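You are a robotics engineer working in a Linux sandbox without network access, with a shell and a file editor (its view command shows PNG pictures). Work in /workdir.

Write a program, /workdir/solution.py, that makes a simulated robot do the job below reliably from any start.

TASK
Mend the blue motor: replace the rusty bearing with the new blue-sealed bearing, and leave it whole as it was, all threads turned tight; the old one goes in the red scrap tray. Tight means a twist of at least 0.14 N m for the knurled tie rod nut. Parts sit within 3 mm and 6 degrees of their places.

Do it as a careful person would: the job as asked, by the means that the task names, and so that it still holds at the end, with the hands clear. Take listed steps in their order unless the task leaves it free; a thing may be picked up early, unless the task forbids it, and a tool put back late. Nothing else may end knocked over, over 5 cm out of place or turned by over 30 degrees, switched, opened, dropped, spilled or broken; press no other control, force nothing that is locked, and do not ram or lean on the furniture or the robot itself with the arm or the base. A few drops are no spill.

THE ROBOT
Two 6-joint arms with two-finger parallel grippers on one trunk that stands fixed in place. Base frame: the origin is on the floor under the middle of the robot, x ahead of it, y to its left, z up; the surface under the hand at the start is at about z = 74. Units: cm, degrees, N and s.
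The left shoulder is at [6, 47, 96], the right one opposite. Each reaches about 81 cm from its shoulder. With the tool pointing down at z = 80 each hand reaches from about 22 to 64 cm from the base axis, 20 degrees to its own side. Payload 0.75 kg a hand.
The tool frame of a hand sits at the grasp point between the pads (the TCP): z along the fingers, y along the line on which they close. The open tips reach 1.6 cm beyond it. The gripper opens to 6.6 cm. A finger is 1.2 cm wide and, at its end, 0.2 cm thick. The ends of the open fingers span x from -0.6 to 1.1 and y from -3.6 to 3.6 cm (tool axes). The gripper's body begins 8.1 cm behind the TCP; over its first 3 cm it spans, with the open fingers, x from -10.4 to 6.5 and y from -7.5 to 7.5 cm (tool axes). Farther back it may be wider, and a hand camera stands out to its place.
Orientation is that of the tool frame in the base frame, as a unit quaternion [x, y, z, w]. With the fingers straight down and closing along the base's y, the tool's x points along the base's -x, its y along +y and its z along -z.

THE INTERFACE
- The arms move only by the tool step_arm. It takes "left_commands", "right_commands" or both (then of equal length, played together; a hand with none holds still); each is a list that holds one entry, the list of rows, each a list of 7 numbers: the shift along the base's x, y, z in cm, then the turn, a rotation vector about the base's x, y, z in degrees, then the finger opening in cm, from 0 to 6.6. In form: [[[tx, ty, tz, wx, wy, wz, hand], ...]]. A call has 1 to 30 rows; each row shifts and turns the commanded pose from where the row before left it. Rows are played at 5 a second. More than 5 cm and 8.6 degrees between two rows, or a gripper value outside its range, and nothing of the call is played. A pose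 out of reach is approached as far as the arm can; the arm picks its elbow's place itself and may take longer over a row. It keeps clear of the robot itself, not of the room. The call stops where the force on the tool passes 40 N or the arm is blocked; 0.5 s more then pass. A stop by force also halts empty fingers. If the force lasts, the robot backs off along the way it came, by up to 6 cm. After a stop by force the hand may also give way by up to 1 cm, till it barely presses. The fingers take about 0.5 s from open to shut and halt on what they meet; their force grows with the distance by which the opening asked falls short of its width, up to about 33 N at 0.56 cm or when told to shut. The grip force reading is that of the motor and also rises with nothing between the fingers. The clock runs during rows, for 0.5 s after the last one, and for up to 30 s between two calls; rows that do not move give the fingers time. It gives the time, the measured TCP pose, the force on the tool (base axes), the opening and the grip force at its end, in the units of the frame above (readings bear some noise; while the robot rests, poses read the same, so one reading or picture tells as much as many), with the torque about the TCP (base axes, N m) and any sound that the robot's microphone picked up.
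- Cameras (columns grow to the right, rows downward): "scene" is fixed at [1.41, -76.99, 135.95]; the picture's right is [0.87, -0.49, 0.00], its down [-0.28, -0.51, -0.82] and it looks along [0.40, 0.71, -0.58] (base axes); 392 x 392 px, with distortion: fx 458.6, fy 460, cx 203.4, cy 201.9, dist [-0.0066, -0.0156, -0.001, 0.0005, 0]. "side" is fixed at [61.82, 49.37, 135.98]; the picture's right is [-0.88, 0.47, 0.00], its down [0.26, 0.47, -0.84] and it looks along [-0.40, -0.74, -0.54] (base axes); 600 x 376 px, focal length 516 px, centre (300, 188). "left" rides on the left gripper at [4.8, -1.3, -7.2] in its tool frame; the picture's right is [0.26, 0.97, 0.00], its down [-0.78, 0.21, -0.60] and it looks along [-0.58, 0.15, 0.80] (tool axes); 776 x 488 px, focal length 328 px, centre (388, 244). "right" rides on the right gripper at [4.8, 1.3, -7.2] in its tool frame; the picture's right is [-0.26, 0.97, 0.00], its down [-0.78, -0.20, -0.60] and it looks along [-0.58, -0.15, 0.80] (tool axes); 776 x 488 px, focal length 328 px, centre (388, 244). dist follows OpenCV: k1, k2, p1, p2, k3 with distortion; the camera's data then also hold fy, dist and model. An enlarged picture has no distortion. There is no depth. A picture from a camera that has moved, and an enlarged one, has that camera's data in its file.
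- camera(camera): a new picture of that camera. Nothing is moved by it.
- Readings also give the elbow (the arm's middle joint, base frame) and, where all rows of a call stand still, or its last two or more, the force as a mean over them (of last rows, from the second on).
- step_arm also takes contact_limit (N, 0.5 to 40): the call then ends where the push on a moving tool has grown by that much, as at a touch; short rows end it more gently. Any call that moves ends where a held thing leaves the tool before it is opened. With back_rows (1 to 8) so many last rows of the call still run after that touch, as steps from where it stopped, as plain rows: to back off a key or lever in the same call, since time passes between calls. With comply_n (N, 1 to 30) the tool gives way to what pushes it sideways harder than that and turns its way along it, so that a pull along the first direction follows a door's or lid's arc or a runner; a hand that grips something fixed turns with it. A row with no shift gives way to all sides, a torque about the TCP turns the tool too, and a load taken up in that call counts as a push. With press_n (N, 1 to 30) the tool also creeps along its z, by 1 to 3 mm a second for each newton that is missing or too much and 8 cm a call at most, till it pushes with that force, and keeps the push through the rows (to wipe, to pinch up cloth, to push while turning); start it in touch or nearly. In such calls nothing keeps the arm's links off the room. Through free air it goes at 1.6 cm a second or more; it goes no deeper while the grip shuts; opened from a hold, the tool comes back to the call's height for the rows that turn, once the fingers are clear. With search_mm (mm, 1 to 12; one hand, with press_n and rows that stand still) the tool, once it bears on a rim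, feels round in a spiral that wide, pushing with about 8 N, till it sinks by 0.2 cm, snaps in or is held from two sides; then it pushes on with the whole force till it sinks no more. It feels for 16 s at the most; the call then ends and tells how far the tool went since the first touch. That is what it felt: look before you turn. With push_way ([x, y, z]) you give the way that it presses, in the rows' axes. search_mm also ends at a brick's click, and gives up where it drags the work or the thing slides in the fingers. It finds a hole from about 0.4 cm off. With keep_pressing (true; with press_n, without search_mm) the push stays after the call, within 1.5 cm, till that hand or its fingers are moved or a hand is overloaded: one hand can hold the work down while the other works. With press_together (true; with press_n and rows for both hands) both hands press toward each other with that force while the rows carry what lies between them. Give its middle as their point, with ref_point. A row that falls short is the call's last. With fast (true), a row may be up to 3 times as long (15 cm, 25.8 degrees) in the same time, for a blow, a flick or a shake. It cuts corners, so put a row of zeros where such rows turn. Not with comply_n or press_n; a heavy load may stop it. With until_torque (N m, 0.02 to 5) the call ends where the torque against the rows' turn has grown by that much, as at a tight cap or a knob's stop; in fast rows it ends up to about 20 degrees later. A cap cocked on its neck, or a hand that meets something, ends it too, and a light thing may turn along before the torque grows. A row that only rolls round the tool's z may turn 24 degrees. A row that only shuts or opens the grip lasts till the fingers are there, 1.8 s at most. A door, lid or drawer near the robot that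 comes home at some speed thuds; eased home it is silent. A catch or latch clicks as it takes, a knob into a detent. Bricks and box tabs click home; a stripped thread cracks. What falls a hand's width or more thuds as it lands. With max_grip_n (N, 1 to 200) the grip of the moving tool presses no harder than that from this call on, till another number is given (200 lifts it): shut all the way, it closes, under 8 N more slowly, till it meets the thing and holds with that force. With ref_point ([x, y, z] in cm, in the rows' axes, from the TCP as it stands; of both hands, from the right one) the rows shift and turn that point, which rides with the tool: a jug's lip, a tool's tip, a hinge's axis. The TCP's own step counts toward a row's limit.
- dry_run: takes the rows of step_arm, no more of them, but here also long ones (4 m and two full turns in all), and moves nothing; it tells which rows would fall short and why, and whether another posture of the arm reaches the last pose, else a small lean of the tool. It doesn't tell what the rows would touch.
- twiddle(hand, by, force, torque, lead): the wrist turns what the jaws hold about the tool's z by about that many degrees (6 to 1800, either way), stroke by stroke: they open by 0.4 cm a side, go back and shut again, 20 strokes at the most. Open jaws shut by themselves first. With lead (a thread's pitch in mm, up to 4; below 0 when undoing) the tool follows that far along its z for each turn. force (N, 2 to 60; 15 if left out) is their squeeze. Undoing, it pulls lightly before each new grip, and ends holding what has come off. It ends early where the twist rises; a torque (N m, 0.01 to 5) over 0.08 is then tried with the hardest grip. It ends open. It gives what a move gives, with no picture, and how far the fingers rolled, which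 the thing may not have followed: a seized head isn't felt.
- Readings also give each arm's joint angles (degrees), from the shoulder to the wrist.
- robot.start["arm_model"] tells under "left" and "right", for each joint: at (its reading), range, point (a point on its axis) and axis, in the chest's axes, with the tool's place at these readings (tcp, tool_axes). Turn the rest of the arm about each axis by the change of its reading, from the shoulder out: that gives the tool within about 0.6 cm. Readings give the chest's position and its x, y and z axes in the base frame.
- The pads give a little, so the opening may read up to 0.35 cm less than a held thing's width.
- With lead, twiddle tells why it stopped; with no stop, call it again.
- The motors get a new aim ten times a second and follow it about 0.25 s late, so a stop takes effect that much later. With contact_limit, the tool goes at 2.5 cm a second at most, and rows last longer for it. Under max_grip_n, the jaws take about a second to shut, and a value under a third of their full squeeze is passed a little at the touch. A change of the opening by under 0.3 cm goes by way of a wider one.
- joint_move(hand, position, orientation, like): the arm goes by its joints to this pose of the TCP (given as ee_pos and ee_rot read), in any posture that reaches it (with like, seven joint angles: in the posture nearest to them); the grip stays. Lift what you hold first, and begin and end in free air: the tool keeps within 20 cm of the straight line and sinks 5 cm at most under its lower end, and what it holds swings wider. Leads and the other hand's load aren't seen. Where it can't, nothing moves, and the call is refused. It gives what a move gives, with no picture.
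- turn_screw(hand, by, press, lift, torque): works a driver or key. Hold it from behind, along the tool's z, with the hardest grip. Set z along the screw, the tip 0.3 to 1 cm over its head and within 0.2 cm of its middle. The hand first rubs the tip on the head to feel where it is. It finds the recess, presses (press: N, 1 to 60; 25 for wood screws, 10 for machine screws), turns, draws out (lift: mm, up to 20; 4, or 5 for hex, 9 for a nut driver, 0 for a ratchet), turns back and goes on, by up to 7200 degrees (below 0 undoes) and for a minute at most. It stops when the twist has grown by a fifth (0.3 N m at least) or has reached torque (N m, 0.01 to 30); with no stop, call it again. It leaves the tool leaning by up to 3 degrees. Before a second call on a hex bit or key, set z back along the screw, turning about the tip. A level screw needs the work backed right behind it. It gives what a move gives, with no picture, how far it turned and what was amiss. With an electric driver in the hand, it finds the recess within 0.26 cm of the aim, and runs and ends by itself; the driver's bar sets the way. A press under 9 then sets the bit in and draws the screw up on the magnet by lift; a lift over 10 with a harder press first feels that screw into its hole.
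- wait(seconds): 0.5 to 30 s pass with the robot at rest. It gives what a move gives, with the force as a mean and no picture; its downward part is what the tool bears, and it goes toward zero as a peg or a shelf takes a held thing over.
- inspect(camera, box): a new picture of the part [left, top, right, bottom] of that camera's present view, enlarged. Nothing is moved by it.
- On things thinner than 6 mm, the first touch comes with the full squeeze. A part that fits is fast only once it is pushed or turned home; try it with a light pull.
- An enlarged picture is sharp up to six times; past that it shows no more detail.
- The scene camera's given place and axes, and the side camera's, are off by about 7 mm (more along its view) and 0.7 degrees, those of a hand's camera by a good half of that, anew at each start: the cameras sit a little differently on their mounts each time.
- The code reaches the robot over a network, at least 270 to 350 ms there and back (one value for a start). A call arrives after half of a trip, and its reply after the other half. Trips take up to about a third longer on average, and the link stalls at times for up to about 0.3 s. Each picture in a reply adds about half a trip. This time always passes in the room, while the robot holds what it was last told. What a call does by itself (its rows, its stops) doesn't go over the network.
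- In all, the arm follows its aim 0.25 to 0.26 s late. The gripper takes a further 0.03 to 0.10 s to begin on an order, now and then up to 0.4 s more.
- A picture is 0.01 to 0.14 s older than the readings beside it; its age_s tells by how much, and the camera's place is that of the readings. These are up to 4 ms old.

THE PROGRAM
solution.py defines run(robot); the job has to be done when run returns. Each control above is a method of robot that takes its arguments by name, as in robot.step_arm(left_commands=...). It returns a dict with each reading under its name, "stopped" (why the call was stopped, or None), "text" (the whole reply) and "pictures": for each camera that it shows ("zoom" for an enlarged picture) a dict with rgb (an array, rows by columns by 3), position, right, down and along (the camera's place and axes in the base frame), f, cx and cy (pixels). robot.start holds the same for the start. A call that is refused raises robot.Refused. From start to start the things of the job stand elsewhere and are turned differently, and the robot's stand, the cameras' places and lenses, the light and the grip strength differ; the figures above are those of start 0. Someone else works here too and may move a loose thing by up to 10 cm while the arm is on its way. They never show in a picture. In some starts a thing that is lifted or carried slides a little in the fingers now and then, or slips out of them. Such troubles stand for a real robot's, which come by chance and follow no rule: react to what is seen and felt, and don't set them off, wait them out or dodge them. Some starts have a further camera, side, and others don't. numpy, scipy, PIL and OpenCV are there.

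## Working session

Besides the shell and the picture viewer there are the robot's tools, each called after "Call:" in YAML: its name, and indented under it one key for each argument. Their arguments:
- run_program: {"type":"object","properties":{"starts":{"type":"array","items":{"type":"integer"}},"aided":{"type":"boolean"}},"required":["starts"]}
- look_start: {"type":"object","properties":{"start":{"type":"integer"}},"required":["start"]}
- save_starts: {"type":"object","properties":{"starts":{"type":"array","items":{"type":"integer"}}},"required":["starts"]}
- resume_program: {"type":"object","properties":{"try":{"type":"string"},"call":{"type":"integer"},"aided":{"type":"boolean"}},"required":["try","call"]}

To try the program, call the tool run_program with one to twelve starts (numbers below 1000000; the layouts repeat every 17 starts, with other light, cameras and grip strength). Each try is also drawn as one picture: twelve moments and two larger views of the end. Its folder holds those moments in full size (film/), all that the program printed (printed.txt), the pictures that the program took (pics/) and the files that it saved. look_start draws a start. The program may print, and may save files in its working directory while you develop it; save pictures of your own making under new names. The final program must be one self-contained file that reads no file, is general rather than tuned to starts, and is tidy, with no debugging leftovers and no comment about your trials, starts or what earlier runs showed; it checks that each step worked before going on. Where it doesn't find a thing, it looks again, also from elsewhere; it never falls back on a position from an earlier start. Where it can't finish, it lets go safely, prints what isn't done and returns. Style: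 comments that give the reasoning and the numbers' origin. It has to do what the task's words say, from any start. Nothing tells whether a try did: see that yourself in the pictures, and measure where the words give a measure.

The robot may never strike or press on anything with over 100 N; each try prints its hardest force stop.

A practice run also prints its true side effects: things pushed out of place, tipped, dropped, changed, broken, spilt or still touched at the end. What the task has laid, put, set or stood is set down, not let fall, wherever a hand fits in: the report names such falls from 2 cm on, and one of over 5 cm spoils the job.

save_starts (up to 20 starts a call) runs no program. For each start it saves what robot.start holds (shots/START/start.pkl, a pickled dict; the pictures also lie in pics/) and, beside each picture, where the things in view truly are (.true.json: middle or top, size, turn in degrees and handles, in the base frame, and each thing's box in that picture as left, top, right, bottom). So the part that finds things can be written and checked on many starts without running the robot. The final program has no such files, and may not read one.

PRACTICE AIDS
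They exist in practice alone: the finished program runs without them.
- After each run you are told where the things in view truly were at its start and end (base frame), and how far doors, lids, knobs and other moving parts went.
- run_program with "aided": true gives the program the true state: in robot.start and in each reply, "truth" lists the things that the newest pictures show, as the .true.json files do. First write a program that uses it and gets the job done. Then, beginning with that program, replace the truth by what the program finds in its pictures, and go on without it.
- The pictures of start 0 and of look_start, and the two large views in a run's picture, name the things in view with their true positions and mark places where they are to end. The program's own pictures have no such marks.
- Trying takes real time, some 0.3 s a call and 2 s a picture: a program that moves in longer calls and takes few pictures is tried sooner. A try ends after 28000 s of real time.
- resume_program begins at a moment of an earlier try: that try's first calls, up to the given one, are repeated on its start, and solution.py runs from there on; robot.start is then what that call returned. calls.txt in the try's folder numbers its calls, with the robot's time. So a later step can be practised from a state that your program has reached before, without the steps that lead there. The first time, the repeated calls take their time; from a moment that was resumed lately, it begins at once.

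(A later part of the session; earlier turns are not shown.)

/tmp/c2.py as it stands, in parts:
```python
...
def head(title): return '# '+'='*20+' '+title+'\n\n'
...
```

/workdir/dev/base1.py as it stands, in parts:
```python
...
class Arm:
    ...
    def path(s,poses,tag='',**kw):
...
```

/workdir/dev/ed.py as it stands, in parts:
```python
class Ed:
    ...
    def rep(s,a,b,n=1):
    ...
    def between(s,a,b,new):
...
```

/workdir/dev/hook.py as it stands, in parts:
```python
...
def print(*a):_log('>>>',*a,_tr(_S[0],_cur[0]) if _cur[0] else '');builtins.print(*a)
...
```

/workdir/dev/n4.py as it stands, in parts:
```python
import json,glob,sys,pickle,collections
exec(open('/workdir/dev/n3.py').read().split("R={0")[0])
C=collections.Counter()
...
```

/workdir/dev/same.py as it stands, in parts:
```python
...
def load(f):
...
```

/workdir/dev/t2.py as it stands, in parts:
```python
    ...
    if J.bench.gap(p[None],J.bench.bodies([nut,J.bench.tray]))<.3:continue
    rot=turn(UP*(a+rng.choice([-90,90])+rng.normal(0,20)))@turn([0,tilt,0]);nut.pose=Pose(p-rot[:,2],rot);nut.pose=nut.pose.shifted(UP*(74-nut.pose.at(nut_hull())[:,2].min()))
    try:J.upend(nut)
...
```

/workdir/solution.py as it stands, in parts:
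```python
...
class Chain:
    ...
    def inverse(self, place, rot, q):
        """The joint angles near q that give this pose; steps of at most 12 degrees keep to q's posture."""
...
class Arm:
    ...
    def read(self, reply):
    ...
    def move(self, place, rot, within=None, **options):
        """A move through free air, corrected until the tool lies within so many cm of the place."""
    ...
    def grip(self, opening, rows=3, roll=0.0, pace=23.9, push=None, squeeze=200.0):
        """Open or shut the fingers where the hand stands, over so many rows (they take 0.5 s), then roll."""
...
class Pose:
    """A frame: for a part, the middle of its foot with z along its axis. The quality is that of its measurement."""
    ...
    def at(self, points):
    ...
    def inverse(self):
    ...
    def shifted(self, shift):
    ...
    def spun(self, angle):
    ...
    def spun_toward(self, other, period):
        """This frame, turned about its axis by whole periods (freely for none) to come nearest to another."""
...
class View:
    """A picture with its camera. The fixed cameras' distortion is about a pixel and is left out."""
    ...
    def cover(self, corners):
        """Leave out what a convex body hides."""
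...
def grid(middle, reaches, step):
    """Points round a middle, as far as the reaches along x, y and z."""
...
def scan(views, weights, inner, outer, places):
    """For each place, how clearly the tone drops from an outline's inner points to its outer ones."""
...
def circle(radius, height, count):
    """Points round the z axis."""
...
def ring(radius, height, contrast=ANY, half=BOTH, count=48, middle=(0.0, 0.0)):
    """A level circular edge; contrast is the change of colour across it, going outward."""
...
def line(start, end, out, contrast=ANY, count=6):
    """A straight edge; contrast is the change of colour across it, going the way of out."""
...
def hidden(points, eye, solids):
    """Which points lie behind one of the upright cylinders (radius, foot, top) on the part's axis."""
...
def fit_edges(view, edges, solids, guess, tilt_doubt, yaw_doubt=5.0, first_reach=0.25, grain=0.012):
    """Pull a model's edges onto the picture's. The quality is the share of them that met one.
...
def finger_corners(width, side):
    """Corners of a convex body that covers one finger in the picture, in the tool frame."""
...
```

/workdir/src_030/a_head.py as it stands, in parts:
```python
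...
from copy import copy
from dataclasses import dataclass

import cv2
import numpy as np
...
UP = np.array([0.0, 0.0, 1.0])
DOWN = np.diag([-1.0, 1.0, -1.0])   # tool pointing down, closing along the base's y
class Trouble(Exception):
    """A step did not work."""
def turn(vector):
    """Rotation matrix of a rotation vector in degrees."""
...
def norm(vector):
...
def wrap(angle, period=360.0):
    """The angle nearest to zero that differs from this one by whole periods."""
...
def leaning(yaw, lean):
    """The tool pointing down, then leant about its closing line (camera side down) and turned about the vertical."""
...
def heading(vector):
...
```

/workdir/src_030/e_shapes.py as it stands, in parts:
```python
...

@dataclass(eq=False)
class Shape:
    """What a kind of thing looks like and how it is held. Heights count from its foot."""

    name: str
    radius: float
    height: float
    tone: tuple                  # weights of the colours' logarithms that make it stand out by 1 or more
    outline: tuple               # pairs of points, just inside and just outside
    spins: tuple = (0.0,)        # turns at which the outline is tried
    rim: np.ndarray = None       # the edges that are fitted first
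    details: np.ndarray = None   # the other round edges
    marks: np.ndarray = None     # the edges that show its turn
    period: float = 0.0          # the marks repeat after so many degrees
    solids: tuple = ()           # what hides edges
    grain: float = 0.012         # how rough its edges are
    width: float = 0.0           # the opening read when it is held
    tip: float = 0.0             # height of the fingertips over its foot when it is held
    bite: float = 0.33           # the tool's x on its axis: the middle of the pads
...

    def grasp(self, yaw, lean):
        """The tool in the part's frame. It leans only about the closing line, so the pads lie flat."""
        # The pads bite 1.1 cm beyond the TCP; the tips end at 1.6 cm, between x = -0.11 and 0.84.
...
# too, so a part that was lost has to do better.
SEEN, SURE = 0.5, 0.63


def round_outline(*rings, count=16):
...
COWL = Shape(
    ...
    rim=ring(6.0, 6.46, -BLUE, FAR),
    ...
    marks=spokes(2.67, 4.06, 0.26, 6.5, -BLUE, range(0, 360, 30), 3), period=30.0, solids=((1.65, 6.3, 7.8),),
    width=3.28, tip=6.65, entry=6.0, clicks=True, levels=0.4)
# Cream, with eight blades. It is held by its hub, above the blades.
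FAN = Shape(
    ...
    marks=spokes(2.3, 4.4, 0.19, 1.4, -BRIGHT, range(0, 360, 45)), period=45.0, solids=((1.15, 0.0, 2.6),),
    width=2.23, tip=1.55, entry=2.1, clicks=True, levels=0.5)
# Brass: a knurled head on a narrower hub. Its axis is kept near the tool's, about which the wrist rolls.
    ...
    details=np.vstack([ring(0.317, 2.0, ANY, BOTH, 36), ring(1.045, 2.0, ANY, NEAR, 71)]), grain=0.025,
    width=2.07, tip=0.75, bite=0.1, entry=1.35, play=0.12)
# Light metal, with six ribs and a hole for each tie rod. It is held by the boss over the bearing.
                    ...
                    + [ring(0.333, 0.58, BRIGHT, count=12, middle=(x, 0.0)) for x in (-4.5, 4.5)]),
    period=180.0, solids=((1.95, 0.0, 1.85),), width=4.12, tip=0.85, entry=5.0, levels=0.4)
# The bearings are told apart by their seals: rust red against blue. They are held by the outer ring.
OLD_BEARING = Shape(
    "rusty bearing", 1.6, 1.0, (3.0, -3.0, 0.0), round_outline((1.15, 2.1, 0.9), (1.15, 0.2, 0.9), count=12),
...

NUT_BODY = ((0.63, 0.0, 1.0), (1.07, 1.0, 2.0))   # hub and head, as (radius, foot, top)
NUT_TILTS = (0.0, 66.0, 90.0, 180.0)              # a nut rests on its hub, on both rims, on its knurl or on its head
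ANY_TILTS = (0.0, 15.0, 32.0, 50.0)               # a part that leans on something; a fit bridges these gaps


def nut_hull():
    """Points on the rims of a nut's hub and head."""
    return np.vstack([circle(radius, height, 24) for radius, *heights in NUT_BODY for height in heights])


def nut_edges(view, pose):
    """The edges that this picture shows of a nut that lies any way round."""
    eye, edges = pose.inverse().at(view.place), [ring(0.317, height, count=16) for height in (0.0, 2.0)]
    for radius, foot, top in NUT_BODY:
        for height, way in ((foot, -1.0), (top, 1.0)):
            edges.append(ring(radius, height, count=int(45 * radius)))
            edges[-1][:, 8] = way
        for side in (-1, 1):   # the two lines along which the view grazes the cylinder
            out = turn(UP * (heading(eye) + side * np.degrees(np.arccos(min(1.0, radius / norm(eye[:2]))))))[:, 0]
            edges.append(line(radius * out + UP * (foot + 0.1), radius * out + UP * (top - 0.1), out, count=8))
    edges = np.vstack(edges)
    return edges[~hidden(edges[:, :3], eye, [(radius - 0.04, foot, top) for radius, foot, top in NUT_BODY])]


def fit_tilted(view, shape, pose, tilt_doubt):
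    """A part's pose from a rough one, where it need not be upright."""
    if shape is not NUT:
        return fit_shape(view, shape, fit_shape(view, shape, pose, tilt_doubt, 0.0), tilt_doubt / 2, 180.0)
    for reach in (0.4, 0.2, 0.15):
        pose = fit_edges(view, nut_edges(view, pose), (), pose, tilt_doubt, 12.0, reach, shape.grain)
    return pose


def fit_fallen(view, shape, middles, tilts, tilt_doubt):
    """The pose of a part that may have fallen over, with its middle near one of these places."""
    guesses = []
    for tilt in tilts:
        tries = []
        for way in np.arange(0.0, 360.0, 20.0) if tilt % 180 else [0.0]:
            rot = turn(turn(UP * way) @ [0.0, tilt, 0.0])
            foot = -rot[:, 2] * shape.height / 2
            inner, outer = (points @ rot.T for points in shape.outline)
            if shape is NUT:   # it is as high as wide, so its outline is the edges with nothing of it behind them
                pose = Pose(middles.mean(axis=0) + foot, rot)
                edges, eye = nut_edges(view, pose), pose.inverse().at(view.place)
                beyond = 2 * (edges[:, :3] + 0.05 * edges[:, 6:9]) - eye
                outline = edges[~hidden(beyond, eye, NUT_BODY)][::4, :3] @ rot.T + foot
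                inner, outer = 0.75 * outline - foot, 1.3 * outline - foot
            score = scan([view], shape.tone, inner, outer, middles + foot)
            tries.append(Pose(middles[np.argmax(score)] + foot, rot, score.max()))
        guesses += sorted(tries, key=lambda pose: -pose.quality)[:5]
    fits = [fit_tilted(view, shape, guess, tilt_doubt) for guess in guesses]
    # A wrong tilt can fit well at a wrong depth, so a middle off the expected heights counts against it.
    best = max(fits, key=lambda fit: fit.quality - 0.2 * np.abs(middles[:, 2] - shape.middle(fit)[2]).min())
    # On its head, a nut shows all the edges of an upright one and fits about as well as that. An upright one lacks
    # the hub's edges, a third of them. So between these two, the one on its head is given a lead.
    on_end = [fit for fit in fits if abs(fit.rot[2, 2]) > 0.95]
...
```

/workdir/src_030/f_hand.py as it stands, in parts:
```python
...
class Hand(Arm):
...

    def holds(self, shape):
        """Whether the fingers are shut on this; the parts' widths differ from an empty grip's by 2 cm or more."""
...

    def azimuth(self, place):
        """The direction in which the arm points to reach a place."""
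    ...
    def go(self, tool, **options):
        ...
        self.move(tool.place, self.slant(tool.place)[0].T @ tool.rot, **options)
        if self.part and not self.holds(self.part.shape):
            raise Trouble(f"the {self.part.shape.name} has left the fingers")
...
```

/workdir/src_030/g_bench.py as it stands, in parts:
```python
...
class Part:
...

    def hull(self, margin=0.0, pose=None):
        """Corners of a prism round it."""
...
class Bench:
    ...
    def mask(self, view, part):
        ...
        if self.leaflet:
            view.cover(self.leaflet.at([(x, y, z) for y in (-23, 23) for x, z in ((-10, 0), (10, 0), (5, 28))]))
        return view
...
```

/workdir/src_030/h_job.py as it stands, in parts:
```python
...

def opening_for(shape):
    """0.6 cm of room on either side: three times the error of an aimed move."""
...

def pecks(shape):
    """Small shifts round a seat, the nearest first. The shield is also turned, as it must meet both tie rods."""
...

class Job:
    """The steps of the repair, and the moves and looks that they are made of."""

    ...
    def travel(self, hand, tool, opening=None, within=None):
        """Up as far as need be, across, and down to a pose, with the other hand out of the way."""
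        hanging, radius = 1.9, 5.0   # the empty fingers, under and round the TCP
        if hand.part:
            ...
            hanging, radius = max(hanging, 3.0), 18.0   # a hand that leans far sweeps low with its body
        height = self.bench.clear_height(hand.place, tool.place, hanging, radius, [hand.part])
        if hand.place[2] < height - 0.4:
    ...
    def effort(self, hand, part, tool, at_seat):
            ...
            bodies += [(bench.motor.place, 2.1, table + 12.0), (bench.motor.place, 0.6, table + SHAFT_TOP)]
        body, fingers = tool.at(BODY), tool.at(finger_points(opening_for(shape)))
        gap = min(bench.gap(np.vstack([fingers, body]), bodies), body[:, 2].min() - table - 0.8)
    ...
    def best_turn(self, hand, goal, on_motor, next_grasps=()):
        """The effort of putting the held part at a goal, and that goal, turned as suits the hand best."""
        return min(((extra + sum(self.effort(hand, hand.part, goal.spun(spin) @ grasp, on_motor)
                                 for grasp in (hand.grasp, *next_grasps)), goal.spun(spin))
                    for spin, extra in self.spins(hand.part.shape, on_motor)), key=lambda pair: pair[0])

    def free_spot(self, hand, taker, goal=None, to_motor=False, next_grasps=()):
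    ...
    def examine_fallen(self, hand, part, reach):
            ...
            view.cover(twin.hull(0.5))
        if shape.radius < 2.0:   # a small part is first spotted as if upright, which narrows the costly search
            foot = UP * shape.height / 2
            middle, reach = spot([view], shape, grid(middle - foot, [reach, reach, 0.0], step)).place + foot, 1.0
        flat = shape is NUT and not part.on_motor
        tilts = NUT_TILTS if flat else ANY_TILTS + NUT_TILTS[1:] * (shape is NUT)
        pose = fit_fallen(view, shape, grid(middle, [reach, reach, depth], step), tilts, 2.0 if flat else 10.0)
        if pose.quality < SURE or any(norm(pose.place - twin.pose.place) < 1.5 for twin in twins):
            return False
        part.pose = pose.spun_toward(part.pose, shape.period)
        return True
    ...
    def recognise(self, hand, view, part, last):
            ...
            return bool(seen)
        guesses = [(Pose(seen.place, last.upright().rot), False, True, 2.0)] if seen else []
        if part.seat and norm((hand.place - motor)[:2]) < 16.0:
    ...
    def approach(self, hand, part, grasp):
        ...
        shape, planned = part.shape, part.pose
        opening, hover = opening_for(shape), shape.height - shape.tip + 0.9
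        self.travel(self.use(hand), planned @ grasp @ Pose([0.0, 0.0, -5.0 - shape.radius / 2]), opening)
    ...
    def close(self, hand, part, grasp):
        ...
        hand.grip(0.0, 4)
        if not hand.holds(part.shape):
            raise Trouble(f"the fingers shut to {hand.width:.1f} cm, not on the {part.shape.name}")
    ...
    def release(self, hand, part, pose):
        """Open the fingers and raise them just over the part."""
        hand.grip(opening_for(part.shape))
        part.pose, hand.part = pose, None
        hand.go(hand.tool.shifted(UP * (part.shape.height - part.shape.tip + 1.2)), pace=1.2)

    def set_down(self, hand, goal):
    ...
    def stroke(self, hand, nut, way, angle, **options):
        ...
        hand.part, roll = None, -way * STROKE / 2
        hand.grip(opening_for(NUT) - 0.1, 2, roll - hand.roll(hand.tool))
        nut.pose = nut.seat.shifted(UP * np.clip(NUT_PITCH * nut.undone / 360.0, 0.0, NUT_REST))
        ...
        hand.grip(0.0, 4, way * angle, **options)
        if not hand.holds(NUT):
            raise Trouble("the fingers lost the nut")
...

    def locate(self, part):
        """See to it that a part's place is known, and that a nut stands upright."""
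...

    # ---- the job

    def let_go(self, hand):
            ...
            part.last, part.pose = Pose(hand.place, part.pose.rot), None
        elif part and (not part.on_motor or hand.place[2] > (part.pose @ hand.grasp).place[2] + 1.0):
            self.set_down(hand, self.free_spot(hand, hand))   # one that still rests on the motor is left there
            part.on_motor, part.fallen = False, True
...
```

```bash
cd /workdir && cat > /tmp/e4.py <<'EOF'
import sys
sys.path.insert(0,'/workdir/dev')
from ed import Ed
with Ed('src/e_shapes.py') as e:
    e.rep('''    width: float = 0.0           # the opening read when it is held
''','''    body: tuple = ()             # cylinders (radius, foot, top) that give its edges whichever way round it lies
    holes: tuple = ()            # rings (radius, height) in their ends
    width: float = 0.0           # the opening read when it is held
    pinched_from: float = 181.0  # tilted further than this, only its edge can be gripped
''')
    e.rep('''    def grasp(self, yaw, lean):
''','''    def rise(self, tilt):
        """How much higher its middle lies at this tilt than when it stands on an end."""
        return UP * (self.radius - self.height / 2) * (UPSET < tilt < 180.0 - UPSET)

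    def lowest(self, pose):
        return min(pose.at(circle(radius, end, 24))[:, 2].min() for radius, *ends in self.body for end in ends)

    def grasp(self, yaw, lean):
''')
    e.rep('''SEEN, SURE = 0.5, 0.63
''','''SEEN, SURE = 0.5, 0.63
UPSET = 55.0   # tilted further than this, a part has fallen over, and no hand takes it from above as usual
''')
    e.rep('''    width=3.28, tip=6.65''','''    body=((6.05, 0.0, 6.46), (1.7, 6.46, 7.8)), holes=((5.85, 0.0),), pinched_from=180.0 - UPSET,
    width=3.28, tip=6.65''')
    e.rep('''    width=2.23, tip=1.55''','''    body=((4.77, 0.0, 0.33), (1.2, 0.33, 2.65)), holes=((0.55, 0.0),), pinched_from=UPSET,
    width=2.23, tip=1.55''')
    e.rep('''    width=2.07, tip=0.75''','''    body=((0.63, 0.0, 1.0), (1.07, 1.0, 2.0)), holes=((0.317, 0.0), (0.317, 2.0)),
    width=2.07, tip=0.75''')
    e.rep('''    period=180.0, solids=((1.95, 0.0, 1.85),), width=4.12,''','''    period=180.0, solids=((1.95, 0.0, 1.85),),
    body=((5.62, 0.0, 0.58), (2.05, 0.58, 1.93)), holes=((1.62, 0.0),), pinched_from=UPSET,
    width=4.12,''')
    e.between('NUT_BODY = ','    fits = [fit_tilted','''NUT_TILTS = (0.0, 66.0, 90.0, 180.0)      # a nut rests on its hub, on both rims, on its knurl or on its head
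LEANING_TILTS = (0.0, 15.0, 32.0, 50.0)   # a part that leans on something; a fit bridges these gaps
UPSET_TILTS = (90.0, 160.0, 180.0)        # a wide part on its side, on its knob and its rim, or on its knob alone


def body_edges(view, shape, pose):
    """The edges that this picture shows of a part that lies any way round."""
    eye, edges = pose.inverse().at(view.place), [ring(*hole, count=16) for hole in shape.holes]
    for radius, foot, top in shape.body:
        for height, way in ((foot, -1.0), (top, 1.0)):
            edges.append(ring(radius, height, count=int(48 * radius / shape.radius)))
            edges[-1][:, 8] = way
        for side in (-1, 1):   # the two lines along which the view grazes the cylinder
            out = turn(UP * (heading(eye) + side * np.degrees(np.arccos(min(1.0, radius / norm(eye[:2]))))))[:, 0]
            count = max(2, int(9 * (top - foot) / shape.radius))
            edges.append(line(radius * out + UP * (foot + 0.1), radius * out + UP * (top - 0.1), out, count=count))
    edges = np.vstack(edges)
    return edges[~hidden(edges[:, :3], eye, [(radius - 0.04, foot, top) for radius, foot, top in shape.body])]


def body_outline(view, shape, pose):
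    """Pairs of points either side of the edges that have nothing of the part behind them."""
    edges, eye = body_edges(view, shape, pose), pose.inverse().at(view.place)
    beyond = 2 * (edges[:, :3] + 0.05 * edges[:, 6:9]) - eye
    middle = UP * shape.height / 2
    points = edges[~hidden(beyond, eye, shape.body)][::4, :3] - middle
    return [middle + points * (1.0 + side * 1.1 * scan_step(shape) / shape.radius) for side in (-1, 1)]


def fit_tilted(view, shape, pose, tilt_doubt):
    """A part's pose from a rough one, where it need not be upright."""
    if shape is not NUT and pose.tilt() < UPSET:
        return fit_shape(view, shape, fit_shape(view, shape, pose, tilt_doubt, 0.0), tilt_doubt / 2, 180.0)
    for reach in np.geomspace(max(0.4, shape.radius / 5), 0.15, 3):
        pose = fit_edges(view, body_edges(view, shape, pose), (), pose, tilt_doubt, 12.0, reach, 0.025)
    return pose


def fit_fallen(view, shape, middles, tilts, tilt_doubt):
    """The pose of a part that may have fallen over; stood up, its middle would be near one of these places."""
    guesses = []
    for tilt in tilts:
        tries = []
        for way in np.arange(0.0, 360.0, 20.0) if tilt % 180 else [0.0]:
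            rot = turn(turn(UP * way) @ [0.0, tilt, 0.0])
            feet = middles + shape.rise(tilt) - rot[:, 2] * shape.height / 2
            by_body = shape is NUT or tilt > UPSET
            inner, outer = body_outline(view, shape, Pose(feet.mean(axis=0), rot)) if by_body else shape.outline
            score = scan([view], shape.tone, inner @ rot.T, outer @ rot.T, feet)
            tries.append(Pose(feet[np.argmax(score)], rot, score.max()))
        guesses += sorted(tries, key=lambda pose: -pose.quality)[:5]
''')
    e.rep('''    best = max(fits, key=lambda fit: fit.quality - 0.2 * np.abs(middles[:, 2] - shape.middle(fit)[2]).min())
''','''    best = max(fits, key=lambda fit: fit.quality
               - 0.2 * np.abs(middles + shape.rise(fit.tilt()) - shape.middle(fit))[:, 2].min())
''')
with Ed('src/f_hand.py') as e:
    e.between('    def holds(self','    def azimuth','''    def holds(self, part):
        """Whether the fingers are shut on this part."""
        least, most = part.widths()
        return self.opening == 0.0 and least < self.width < most

''')
    e.rep('self.holds(self.part.shape)','self.holds(self.part)')
with Ed('src/g_bench.py') as e:
    e.rep('''    def hull(self, margin''','''    def pinched(self):
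        return self.pose.tilt() > self.shape.pinched_from

    def widths(self):
        """The least and the most that the opening reads when it is held; at an edge, a fan's blade may be gripped too."""
        return (-1.0, 1.5) if self.pinched() else (self.shape.width - 0.3, self.shape.width + 0.3)

    def opening(self):
        """0.6 cm of room on either side: three times the error of an aimed move."""
        return self.widths()[1] + 0.9

    def hull(self, margin''')
    e.rep('((-10, 0), (10, 0), (5, 28))','((-8.3, 3), (10, 0), (5, 28))')
with Ed('src/h_job.py') as e:
    e.between('def opening_for','def pecks','')
    e.rep('finger_points(opening_for(shape))','finger_points(part.opening())')
    e.rep('opening, hover = opening_for(shape), ','opening, hover = part.opening(), ')
    e.rep('hand.holds(part.shape)','hand.holds(part)',2)
    e.rep('hand.holds(NUT)','hand.holds(nut)',2)
    e.rep('opening_for(NUT)','nut.opening()')
    e.between('''        hanging, radius = 1.9, 5.0''','''        height = self.bench.clear_height''','''        hanging, radius, length = 1.9, 5.0, 3.0   # the empty fingers: under the TCP, round it, and at the most
        if hand.part:
            hull = hand.part.hull(pose=hand.tool @ hand.grasp.inverse()) - hand.place
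            hanging, radius = max(hanging, -hull[:, 2].min()), max(radius, hand.part.shape.radius + 1.0)
            length = max(length, np.linalg.norm(hull, axis=1).max())
        if min(hand.tool.tilt(), tool.tilt()) < 180.0 - MOST_LEAN_AT_MOTOR - 2.0:
            hanging, radius = length, 18.0   # a hand that leans far sweeps low with its body and swings its load
''')
    e.rep('''        return min(((extra + sum(self.effort(hand, hand.part, goal.spun(spin) @ grasp, on_motor)
                                 for grasp in (hand.grasp, *next_grasps)), goal.spun(spin))
                    for spin, extra in self.spins(hand.part.shape, on_motor)), key=lambda pair: pair[0])
''','''        turns = []
        for spin, extra in self.spins(hand.part.shape, on_motor):
            now, *later = (self.effort(hand, hand.part, goal.spun(spin) @ grasp, on_motor)
                           for grasp in (hand.grasp, *next_grasps))
            turns.append((extra + now + np.minimum(later, 30.0).sum(), goal.spun(spin)))   # later grasps are a wish
        return min(turns, key=lambda pair: pair[0])
''')
    e.rep('''        if shape.radius < 2.0:   # a small part''','''        middle = middle - shape.rise(part.pose.tilt())
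        if shape.radius < 2.0:   # a small part''')
    e.between('''        flat = shape is NUT and not''','''        if pose.quality < SURE or any''','''        if shape is NUT:
            rounds = [(LEANING_TILTS + NUT_TILTS[1:], 10.0) if part.on_motor else (NUT_TILTS, 2.0)]
        else:   # an upright part fits its bare body too, so that is tried last
            rounds = [(LEANING_TILTS, 10.0)] + [(UPSET_TILTS, 6.0)] * bool(shape.body and not part.on_motor)
        middles = grid(middle, [reach, reach, depth], step)
        pose = best_fit(fit_fallen(view, shape, middles, tilts, doubt) for tilts, doubt in rounds)
''')
    e.rep('part.pose = pose.spun_toward(part.pose, shape.period)','part.pose = pose.spun_toward(part.pose, shape.period * (pose.tilt() < UPSET))')
    e.rep('False, True, 2.0)] if seen','False, True, max(2.0, 0.7 * part.shape.radius))] if seen')
    e.rep('''        """Open the fingers and raise them just over the part."""
        hand.grip(opening_for(part.shape))
        part.pose, hand.part = pose, None
        hand.go(hand.tool.shifted(UP * (part.shape.height - part.shape.tip + 1.2)), pace=1.2)
''','''        """Open the fingers and draw them back till they are just clear of the part."""
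        hand.grip(part.opening())
        part.pose, hand.part = pose, None
        hand.go(hand.tool @ Pose(-UP * (part.shape.height - part.shape.tip + 1.2)), pace=1.2)
''')
    e.between('    def locate(self','    # ---- the job','''    # ---- parts that have fallen over

    def locate(self, part):
        """See to it that a part's place is known, and that it can be taken from above."""
        for _ in range(10):
            if not part.pose:
                self.search(part)
            if part.pose.tilt() < (ASKEW if part.shape is NUT else UPSET) or not part.shape.body:
                return
            self.upend(part)
        raise Trouble(f"the {part.shape.name} can't be stood up")

    @staticmethod
    def bites(part, yaw, lean):
        """Where, in its own frame, the pads can take a fallen nut or cowl: by its head, its wall or its knob."""
        if part.shape is NUT:
            return [1.5 * UP]
        if part.pinched():
            return [leaning(yaw, 0.0) @ [0.0, side * 5.95, -0.8] for side in (-1, 1)]
        return [COWL.grasp(yaw, lean).at(PAD)] * bool(abs(lean) < 50.0)

    def tipping_grasps(self, part):
        """Ways to tip a nut or the cowl up by leaning the hand the other way.

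        That turns it by some 90 degrees at the most. So it is put upright if it can be, else on its side, else on
        its head. Let go within about 25 degrees of upright, a nut stands up; half of that is used.
        """
        axis = part.pose.rot[:, 2]
        frame = Pose(part.pose.place, turn(UP * heading(axis)) @ turn([0.0, part.pose.tilt(), 0.0]))
        for lean in np.arange(-180.0, 180.0, 3.0):
            for stage, (tilt, leeway) in enumerate(((0.0, 13.0), (80.0, 32.0), (180.0, 0.0))):
                wanted = lean - np.copysign(tilt, lean)
                put_lean = np.clip(wanted, *LEAN_RANGE)
                if abs(wanted - put_lean) <= leeway:
                    break
            for yaw in YAWS:
                rot = frame.rot @ leaning(yaw, lean)
                if rot[2, 2] < -0.62 and abs(rot[2, 1]) < 0.55:   # from above, with both fingers about as high
                    drawback = 20.0 * (stage + abs(rot[2, 1])) + abs(wanted - put_lean) / 3.0 + abs(put_lean) / 30.0
                    for bite in self.bites(part, yaw, lean):
                        yield Upending(drawback, frame.at(bite), rot, rot, leaning(0.0, put_lean), stage == 0)
        if part.shape is NUT and abs(axis[2]) < 0.5:   # with no room beside it, take it by its ends into the open
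            for rot in (leaning(heading(axis) + side, lean) for side in (-90.0, 90.0) for lean in range(-48, 49, 6)):
                yield Upending(26.0, NUT.middle(part.pose), rot, rot, DOWN, False)

    @staticmethod
    def rolling_grasps(part):
        """Ways to turn the fan or the shield over by pinching its edge and rolling the wrist.

        The gripper's body keeps the tool 30 degrees or more off the level. The disc rests on its narrow hub, so it
        tips into line with the pads as they shut. It is put down on its far edge, and settles from there.
        """
        radius, _, thickness = part.shape.body[0]
        for yaw, side, skew in product(YAWS, (-1, 1), range(-40, 41, 5)):
            frame = part.pose.spun(yaw)
            rot, aligned = (frame.rot @ turn([side * lean, 0.0, 0.0]) @ DOWN for lean in (90.0 + skew, 90.0))
            if rot[2, 2] < -0.5:
                bite = frame.at([0.0, -side * (radius - 0.9), thickness / 2])
                yield Upending(abs(skew) / 3.0, bite, rot, aligned, turn([side * 62.0, 0.0, 0.0]) @ DOWN, True)

    def upend(self, part):
        """Take a part that has fallen over, and put it down upright, or nearer to that."""
        shape, plans = part.shape, []
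        floor, fingers = shape.lowest(part.pose), finger_points(part.opening() - 0.6)
        for way in self.rolling_grasps(part) if shape in (FAN, SHIELD) else self.tipping_grasps(part):
            tool = Pose(way.bite - way.rot @ PAD, way.rot)
            tool = tool.shifted(UP * max(0.0, floor + 0.2 - tool.at(fingers)[:, 2].min()))
            plans += [(way.drawback + self.effort(hand, part, tool, False) + (180.0 - tool.tilt()) / 30.0,
                       hand, part.pose.inverse() @ tool, way) for hand in self.hands]
        effort, hand, grasp, way = min(plans + [(np.inf, None, None, None)], key=lambda plan: plan[0])
        if effort == np.inf:
            return self.make_room(part)
        # How it will lie on the table, in a frame under its middle; the grasp is restated for that frame.
        lie = Pose(np.zeros(3), way.put @ way.aligned.T @ part.pose.rot)
        lie = lie.shifted(-np.r_[shape.middle(lie)[:2], shape.lowest(lie)])
        if not self.approach(hand, part, grasp):
            return
        self.close(hand, part, grasp)
        self.lift(hand)
        hand.grasp = Pose(lie.at(grasp.at(PAD)) - way.put @ PAD, way.put)
        next_grasps = [shape.grasp(wrap(heading(lie.rot[:, 2]), 180.0), lean) for lean in LEAN_RANGE if not way.stands]
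        self.set_down(hand, self.free_spot(hand, hand, next_grasps=next_grasps))
        part.pose, part.fallen = part.pose @ (Pose(np.zeros(3)) if way.stands else lie), True
        if not self.examine(hand, part, max(2.0, 0.7 * shape.radius)):
            self.search(part)

''')
    e.rep('''class Job:
''','''@dataclass
class Upending:
    """One way to take a fallen part and put it down again."""

    drawback: float
    bite: np.ndarray      # where the pads meet it
    rot: np.ndarray       # the tool at taking it
    aligned: np.ndarray   # the tool that would hold it, as it lies, in the way that it settles between the pads
    put: np.ndarray       # the tool at putting it down, but for a turn about the vertical
    stands: bool          # whether it then stands upright


class Job:
''')
    e.rep('''(not part.on_motor or hand.place[2] > (part.pose @ hand.grasp).place[2] + 1.0):''','''norm(hand.place - (part.pose @ hand.grasp).place) > 1.0:''')
    e.rep('# one that still rests on the motor is left there','# one that hasn\'t come off its place is left there')
with Ed('src/a_head.py') as e:
    e.rep('from dataclasses import dataclass\n','from dataclasses import dataclass\nfrom itertools import product\n')
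EOF
python3 /tmp/e4.py && python3 dev/build.py && awk 'length>120{print FILENAME": "FNR": "length}' src/*.py && sed -i 's/ANY_TILTS/LEANING_TILTS/' dev/n4.py && sed -i 's/74-nut.pose.at(nut_hull())\[:,2\].min()/74-NUT.lowest(nut.pose)/' dev/t2.py && (timeout 500 python3 dev/n4.py | tail -1) & cd /workdir; sleep 3; cat > dev/u1.py <<'EOF'
import json,glob,sys,pickle,time
exec(open('/workdir/solution.py').read().split("exec(compile")[0])
np.set_printoptions(suppress=True,precision=2,linewidth=200)
for s,I,shape in((119,(16,20),COWL),(129,(16,20),COWL),(126,(22,),FAN)):
    D=pickle.load(open(f'runs/030_start{s}/spy.pkl','rb'))
    for i in I:
        f=[f for f in D['fits'] if f['pic']==i][0];p=dict(D['pics'][i]['pic']);p['rgb']=cv2.imdecode(p['rgb'],1)[...,::-1]
        v=View(p,Pose(*f['camera']))
        for k in(-1,1):v.cover(Pose(*f['tool']).at(finger_corners(f['width'],k)))
        t=[t for t in D['pics'][i]['truth'] if ('cowl' if shape is COWL else 'cream') in t['name']][0]
        M=grid(np.array(t['centre'])+[1.5,-1.5,0],[.7*shape.radius]*2+[.5],scan_step(shape));t0=time.time()
        a=fit_fallen(v,shape,M,LEANING_TILTS,10.);b=fit_fallen(v,shape,M,UPSET_TILTS,6.)
        print(s,i,t['centre'],'upright q%.2f'%a.quality,shape.middle(a),'| upset q%.2f t%.0f'%(b.quality,b.tilt()),shape.middle(b),'%.1fs'%(time.time()-t0))
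EOF
python3 dev/u1.py; wait
```

```text
1781 lines
src/g_bench.py: 34: 122
src/h_job.py: 280: 122
119 16 [34.3, 26.4, 77.9] upright q0.17 [32.96 27.34 76.93] | upset q0.66 t179 [33.15 26.86 78.11] 4.1s
119 20 [34.3, 26.4, 77.9] upright q0.14 [33.45 26.44 77.37] | upset q0.67 t178 [32.77 26.45 77.64] 4.0s
129 16 [29.9, 28.7, 77.9] upright q0.14 [29.87 28.54 77.49] | upset q0.65 t177 [29.96 28.97 76.98] 3.4s
129 20 [29.9, 28.7, 77.9] upright q0.12 [31.56 28.85 78.75] | upset q0.74 t178 [29.92 28.96 77.2 ] 3.3s
126 22 [20.6, 8.3, 75.3] upright q0.23 [20.32  7.57 76.25] | upset q0.67 t180 [21.08  7.99 75.54] 3.3s
[((0, 'ok'), 31), ((30, 'WRONG'), 4), ((30, 'ok'), 16), ((60, 'WRONG'), 1), ((60, 'ok'), 19), ((60, 'unsure'), 1), ((90, 'WRONG'), 1), ((90, 'ok'), 32), ((180, 'ok'), 23), ((180, 'unsure'), 3)]
```

```bash
cd /workdir; ls; ls src dev; wc -l src/*; cat dev/mode.txt; cat src/a_head.py src/b_arm.py
```

```text
dev
pics
runs
shots
solution.py
src
src_021
src_022
src_024
src_025
src_028
src_029
src_030
start0
dev:
__pycache__
base0.py
base1.py
brief.py
build.py
cal1.py
cal2.py
cal3.py
cal4.py
cal5.py
drop1.py
drop2.py
drop3.py
ed.py
ex.py
exp1.py
f1.py
fell.py
fing.py
fr1.py
fr2.py
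hook.py
kin0.py
l.sh
lib.py
mod1.py
mode.txt
mont.py
n1.py
n2.py
n3.py
n4.py
pfit.py
plat.py
plot.py
q1.py
q2.py
rec.py
s.sh
same.py
short.py
slipper.py
spy.py
st1.py
stop1.py
t1.py
t2.py
t3.py
t4.py
t5.py
t6.py
t7.py
trace.py
tw.py
tw2.py
u1.py
vis0.py

src:
a_head.py
b_arm.py
c_view.py
d_fit.py
e_shapes.py
f_hand.py
g_bench.py
h_job.py
   57 src/a_head.py
  181 src/b_arm.py
  128 src/c_view.py
  151 src/d_fit.py
  236 src/e_shapes.py
  115 src/f_hand.py
  119 src/g_bench.py
  776 src/h_job.py
 1763 total
drop2
"""Mend the blue motor: replace its rusty bearing with the new one.

The cowl, the fan, the two knurled nuts and the end shield come off and are set on the table. The rusty bearing is
set down in the scrap tray; the new one and the other parts go on in reverse order, and the nuts are tightened.

The arms' readings are off by millimetres and degrees, which is more than the parts' play. So each part is measured
with the camera of the hand that takes it, by fitting a model of its edges to an enlarged picture, and that same
hand brings it back to where it found it: the errors at taking and at putting back then cancel.

Every step is checked by the fingers' opening, by a picture or by the twist. A step that fails is begun anew, with
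a search for the part if it has fallen or been moved.

Units are cm, degrees, N and N m, in the base frame. The parts' sizes are measured from enlarged pictures of them;
the robot's figures come from its description unless a comment names another source.
"""
from copy import copy
from dataclasses import dataclass
from itertools import product

import cv2
import numpy as np
from scipy.spatial.transform import Rotation

UP = np.array([0.0, 0.0, 1.0])
DOWN = np.diag([-1.0, 1.0, -1.0])   # tool pointing down, closing along the base's y


class Trouble(Exception):
    """A step did not work."""


def turn(vector):
    """Rotation matrix of a rotation vector in degrees."""
    return cv2.Rodrigues(np.radians(np.asarray(vector, float)))[0]


def turn_vector(matrix):
    return Rotation.from_matrix(matrix).as_rotvec(degrees=True)


def norm(vector):
    return float(np.linalg.norm(vector))


def wrap(angle, period=360.0):
    """The angle nearest to zero that differs from this one by whole periods."""
    return (angle + period / 2) % period - period / 2


def leaning(yaw, lean):
    """The tool pointing down, then leant about its closing line (camera side down) and turned about the vertical."""
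    return turn(UP * yaw) @ turn([0.0, -lean, 0.0]) @ DOWN


def heading(vector):
    """The angle of a vector's first two components, anticlockwise from x."""
    return float(np.degrees(np.arctan2(vector[1], vector[0])))
# ==================== The arms

JOINTS = [0, 1, 3, 4, 5, 6]   # the third of the seven readings is no joint of this arm
STRAIGHTEST_ELBOW = 6.0       # its range ends at 2; nearer to that, a small shift of the tool needs a wide swing

# How the soft joints trail their aims, one value a joint from the shoulder out, fitted to the difference between
# commanded and read poses. A joint's lever is how far the tool rises, in m, for each radian of it.
SAG = np.array([0.0, 2.4, 1.3, 0.0, 4.0, 0.0])                        # degrees for each m of lever
FRICTION = np.array([0.14, 0.10, 0.38, 0.12, 0.10, 0.15])             # degrees, against the way of the move
FRICTION_BY_LEVER = np.array([0.0, 1.45, 0.0, 0.0, 0.0, 0.0])         # the shoulder's friction grows with its load
GIVE = np.degrees(1.0 / np.array([65.0, 400.0, 300.0, 15.0, 55.0, 15.0]))   # from the stiffness in N m a radian
WORTH_MOVING = np.array([0.05, 0.06, 0.08, 0.15, 0.12, 0.25])         # a smaller step moves the tool by under 1 mm
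LEARNING = np.array([0.3, 0.6, 0.6, 0.3, 0.3, 0.2])                   # share of a miss added to the next lead


class Chain:
    """Kinematics of one arm, from the robot's own arm model."""

    def __init__(self, start, side):
        model = start["arm_model"][side]
        chest = np.array(start["chest position"], float)
        self.home = np.array(model["at"], float)[JOINTS]
        self.points = np.array(model["point"], float)[JOINTS] + chest
        axes = np.array(model["axis"], float)[JOINTS]
        self.axes = axes / np.linalg.norm(axes, axis=1)[:, None]
        self.tcp = np.array(model["tcp"], float) + chest
        self.tool = Rotation.from_matrix(np.array(model["tool_axes"], float).T).as_matrix()
        self.shoulder = self.points[1]

    def forward(self, q):
        """Place, orientation and Jacobian (cm and degrees per degree) of the tool."""
        rot, shift, axes, points = np.eye(3), np.zeros(3), [], []
        for axis, point, angle in zip(self.axes, self.points, q - self.home):
            axes.append(rot @ axis)
            points.append(rot @ point + shift)
            step = turn(axis * angle)
            shift = shift + rot @ (point - step @ point)
            rot = rot @ step
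        place, axes = rot @ self.tcp + shift, np.array(axes)
        levers = np.cross(axes, place - np.array(points)).T
        return place, rot @ self.tool, np.vstack([np.radians(levers), axes.T])

    def inverse(self, place, rot, q):
        """The joint angles near q that give this pose; steps of at most 12 degrees keep to q's posture."""
        q = np.array(q, float)
        for _ in range(40):
            now, now_rot, jacobian = self.forward(q)
            miss = np.r_[place - now, turn_vector(rot @ now_rot.T)]
            if np.abs(miss).max() < 1e-3:
                break
            step = np.linalg.solve(jacobian.T @ jacobian + 1e-5 * np.eye(6), jacobian.T @ miss)
            q += step * min(1.0, 12.0 / np.abs(step).max())
            q[2] = max(q[2], STRAIGHTEST_ELBOW)
        return q


class Arm:
    """One arm: moves that make up for the sag and the friction of its joints."""

    def __init__(self, robot, side):
        self.robot, self.side = robot, side
        self.chain = Chain(robot.start, side)
        self.lag = {-1: np.zeros(6), 1: np.zeros(6)}   # what the joints trail beyond the model, going either way
        self.aim = None      # the robot's commanded pose, which its rows start from; None where it isn't known
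        self.opening = 6.6   # as commanded; the reading is width
        self.clicks = 0      # how often a catch was heard to take
        self.read(robot.start)

    def read(self, reply):
        def value(name):
            return np.array(reply[f"{self.side}_{name}"], float)
        self.place = value("ee_pos")
        self.rot = Rotation.from_quat(value("ee_rot")).as_matrix()
        self.joints = value("joint angles")
        self.q = self.chain.inverse(self.place, self.rot, self.joints[JOINTS])
        self.width = float(value("gripper_width"))
        self.force = value("mean force" if f"{self.side}_mean force" in reply else "force")
        self.torque = value("ft_torque")
        self.stopped = reply.get("stopped")
        if self.stopped or any(name.startswith(f"{self.side} hand out of reach") for name in reply):
            self.aim = None
        self.clicks += any(sound in str(reply.get("heard")) for sound in ("click", "snap"))

    def jump(self, place, rot, **options):
        """Go by the joints. This also sets the robot's commanded pose outright."""
        self.aim = (np.round(place, 2), rot)
        self.read(self.robot.joint_move(hand=self.side, position=self.aim[0].tolist(),
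                                        orientation=Rotation.from_matrix(rot).as_quat().tolist(), **options))

    def anchor(self):
        """After a stop the commanded pose isn't known: command the one that holds the arm where it is."""
        try:
            self.jump(*self.aim_for(self.q), like=self.joints.tolist())
        except self.robot.Refused:
            self.aim = None
        return self.aim or self.aim_for(self.q)

    def play(self, poses, **options):
        """Command these (place, orientation, opening) in turn. False if the robot stopped."""
        rows, aims = [], [self.aim or self.anchor()]
        for place, rot, opening in poses:
            shift, spin = place - aims[-1][0], turn_vector(rot @ aims[-1][1].T)
            pure_roll = norm(shift) < 0.01 and norm(np.cross(spin, rot[:, 2])) < 0.05
            # A row may be 5 cm and 8.6 degrees long, or 24 degrees of pure roll; a call has up to 30 rows.
            parts = int(max(1, np.ceil(norm(shift) / 4.8), np.ceil(norm(spin) / (23.95 if pure_roll else 8.4))))
            for left in range(parts, 0, -1):
                # The robot takes rows in hundredths; left unrounded, its commanded pose drifts off ours.
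                old_place, old_rot = aims[-1]
                row = np.round(np.r_[place - old_place, turn_vector(rot @ old_rot.T)] / left, 2)
                rows.append([*row.tolist(), round(opening, 2)])
                aims.append((old_place + row[:3], turn(row[3:]) @ old_rot))
        self.aim = aims[-1]
        for first in range(0, len(rows), 30):
            batch = rows[first:first + 30]
            self.read(self.robot.step_arm(**{f"{self.side}_commands": [batch]}, **options))
            self.opening = batch[-1][6]
            if self.stopped:
                return False
        return True

    def lead(self, q, way, push=None):
        """How far the joints' aims must lie beyond q to get there, moving that way, and to push with that force."""
        levers = np.degrees(self.chain.forward(q)[2][:3]) / 100.0
        friction = FRICTION + FRICTION_BY_LEVER * np.abs(levers[2])
        learnt = (self.lag[1] * (1 + way) + self.lag[-1] * (1 - way)) / 2
        lead = SAG * levers[2] + friction * way + learnt
        return lead if push is None else lead + GIVE * (levers.T @ push)

    def aim_for(self, q, way=np.zeros(6), push=None):
        """The pose to command for the joints to come to rest at q."""
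        return self.chain.forward(q + self.lead(q, way, push))[:2]

    def glide(self, place, rot=None, pace=2.5, push=None, opening=None, rest=1, learn=False, **options):
        """One straight move, of at most pace cm a row. It ends in short rows, so that no joint overshoots."""
        place = np.array(place, float)
        rot = self.rot if rot is None else rot
        opening = self.opening if opening is None else opening
        origin, origin_rot, origin_q = self.place, self.rot, self.q
        spin = turn_vector(rot @ origin_rot.T)
        count = int(max(1, np.ceil(norm(place - origin) / pace), np.ceil(norm(spin) / 7.5)))
        shares = np.cumsum([0.5] + [1.0] * (count - 1) + [0.3, 0.2] if count > 1 else [0.6, 0.4]) / count
        shares /= shares[-1]
        poses, q, passed, way = [], origin_q, origin_q, np.zeros(6)
        for share in shares:
            q = self.chain.inverse(origin + share * (place - origin), turn(share * spin) @ origin_rot, q)
            moving = np.abs(q - passed) > WORTH_MOVING
            way, passed = np.where(moving, np.sign(q - passed), way), np.where(moving, q, passed)
            poses.append((*self.aim_for(q, way, push), opening))
        done = self.play(poses + poses[-1:] * rest, **options)
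        # The model leaves some tenths of a degree. A miss of over 1 cm is no matter of friction and teaches nothing.
        if done and learn and self.aim and norm(place - self.place) < 1.0:
            for sign in (-1, 1):
                self.lag[sign] = np.clip(self.lag[sign] + LEARNING * (q - self.q) * (way == sign), -0.6, 0.6)
        return done

    def move(self, place, rot, within=None, **options):
        """A move through free air, corrected until the tool lies within so many cm of the place."""
        far_off = 0
        for _ in range(5 if within else 1):
            if not self.glide(place, rot, learn=bool(within), **options):
                raise Trouble(f"the {self.side} arm was stopped: {self.stopped}")
            miss = norm((self.place - place) * [1.0, 1.0, 0.6])   # the height matters least for a grasp
            if not within or miss < within and norm(turn_vector(rot @ self.rot.T)) < 0.8:
                return
            if miss > 1.0:   # the robot has cut the move short, to keep clear of itself, or the arm leans on something
                self.aim, far_off = None, far_off + 1
            if far_off > 1:
                raise Trouble(f"the {self.side} arm stays {miss:.1f} cm off its aim")

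    def grip(self, opening, rows=3, roll=0.0, pace=23.9, push=None, squeeze=200.0):
        """Open or shut the fingers where the hand stands, over so many rows (they take 0.5 s), then roll."""
        pose = self.aim_for(self.q, push=push)
        self.spin(roll, pace, pose, [(*pose, self.opening)] + [(*pose, opening)] * rows, max_grip_n=squeeze)

    def spin(self, roll, pace=23.9, pose=None, before=(), **options):
        """Roll anticlockwise (seen from above) about the commanded tool axis, so that only the last joint moves."""
        place, rot = pose or self.aim or self.anchor()
        opening, count = before[-1][2] if before else self.opening, int(np.ceil(abs(roll) / pace))
        poses = [(place, turn(-rot[:, 2] * roll * k / count) @ rot, opening) for k in range(1, count + 1)]
        if not self.play([*before, *poses], **options):
            raise Trouble(f"the {self.side} arm was stopped: {self.stopped}")
```

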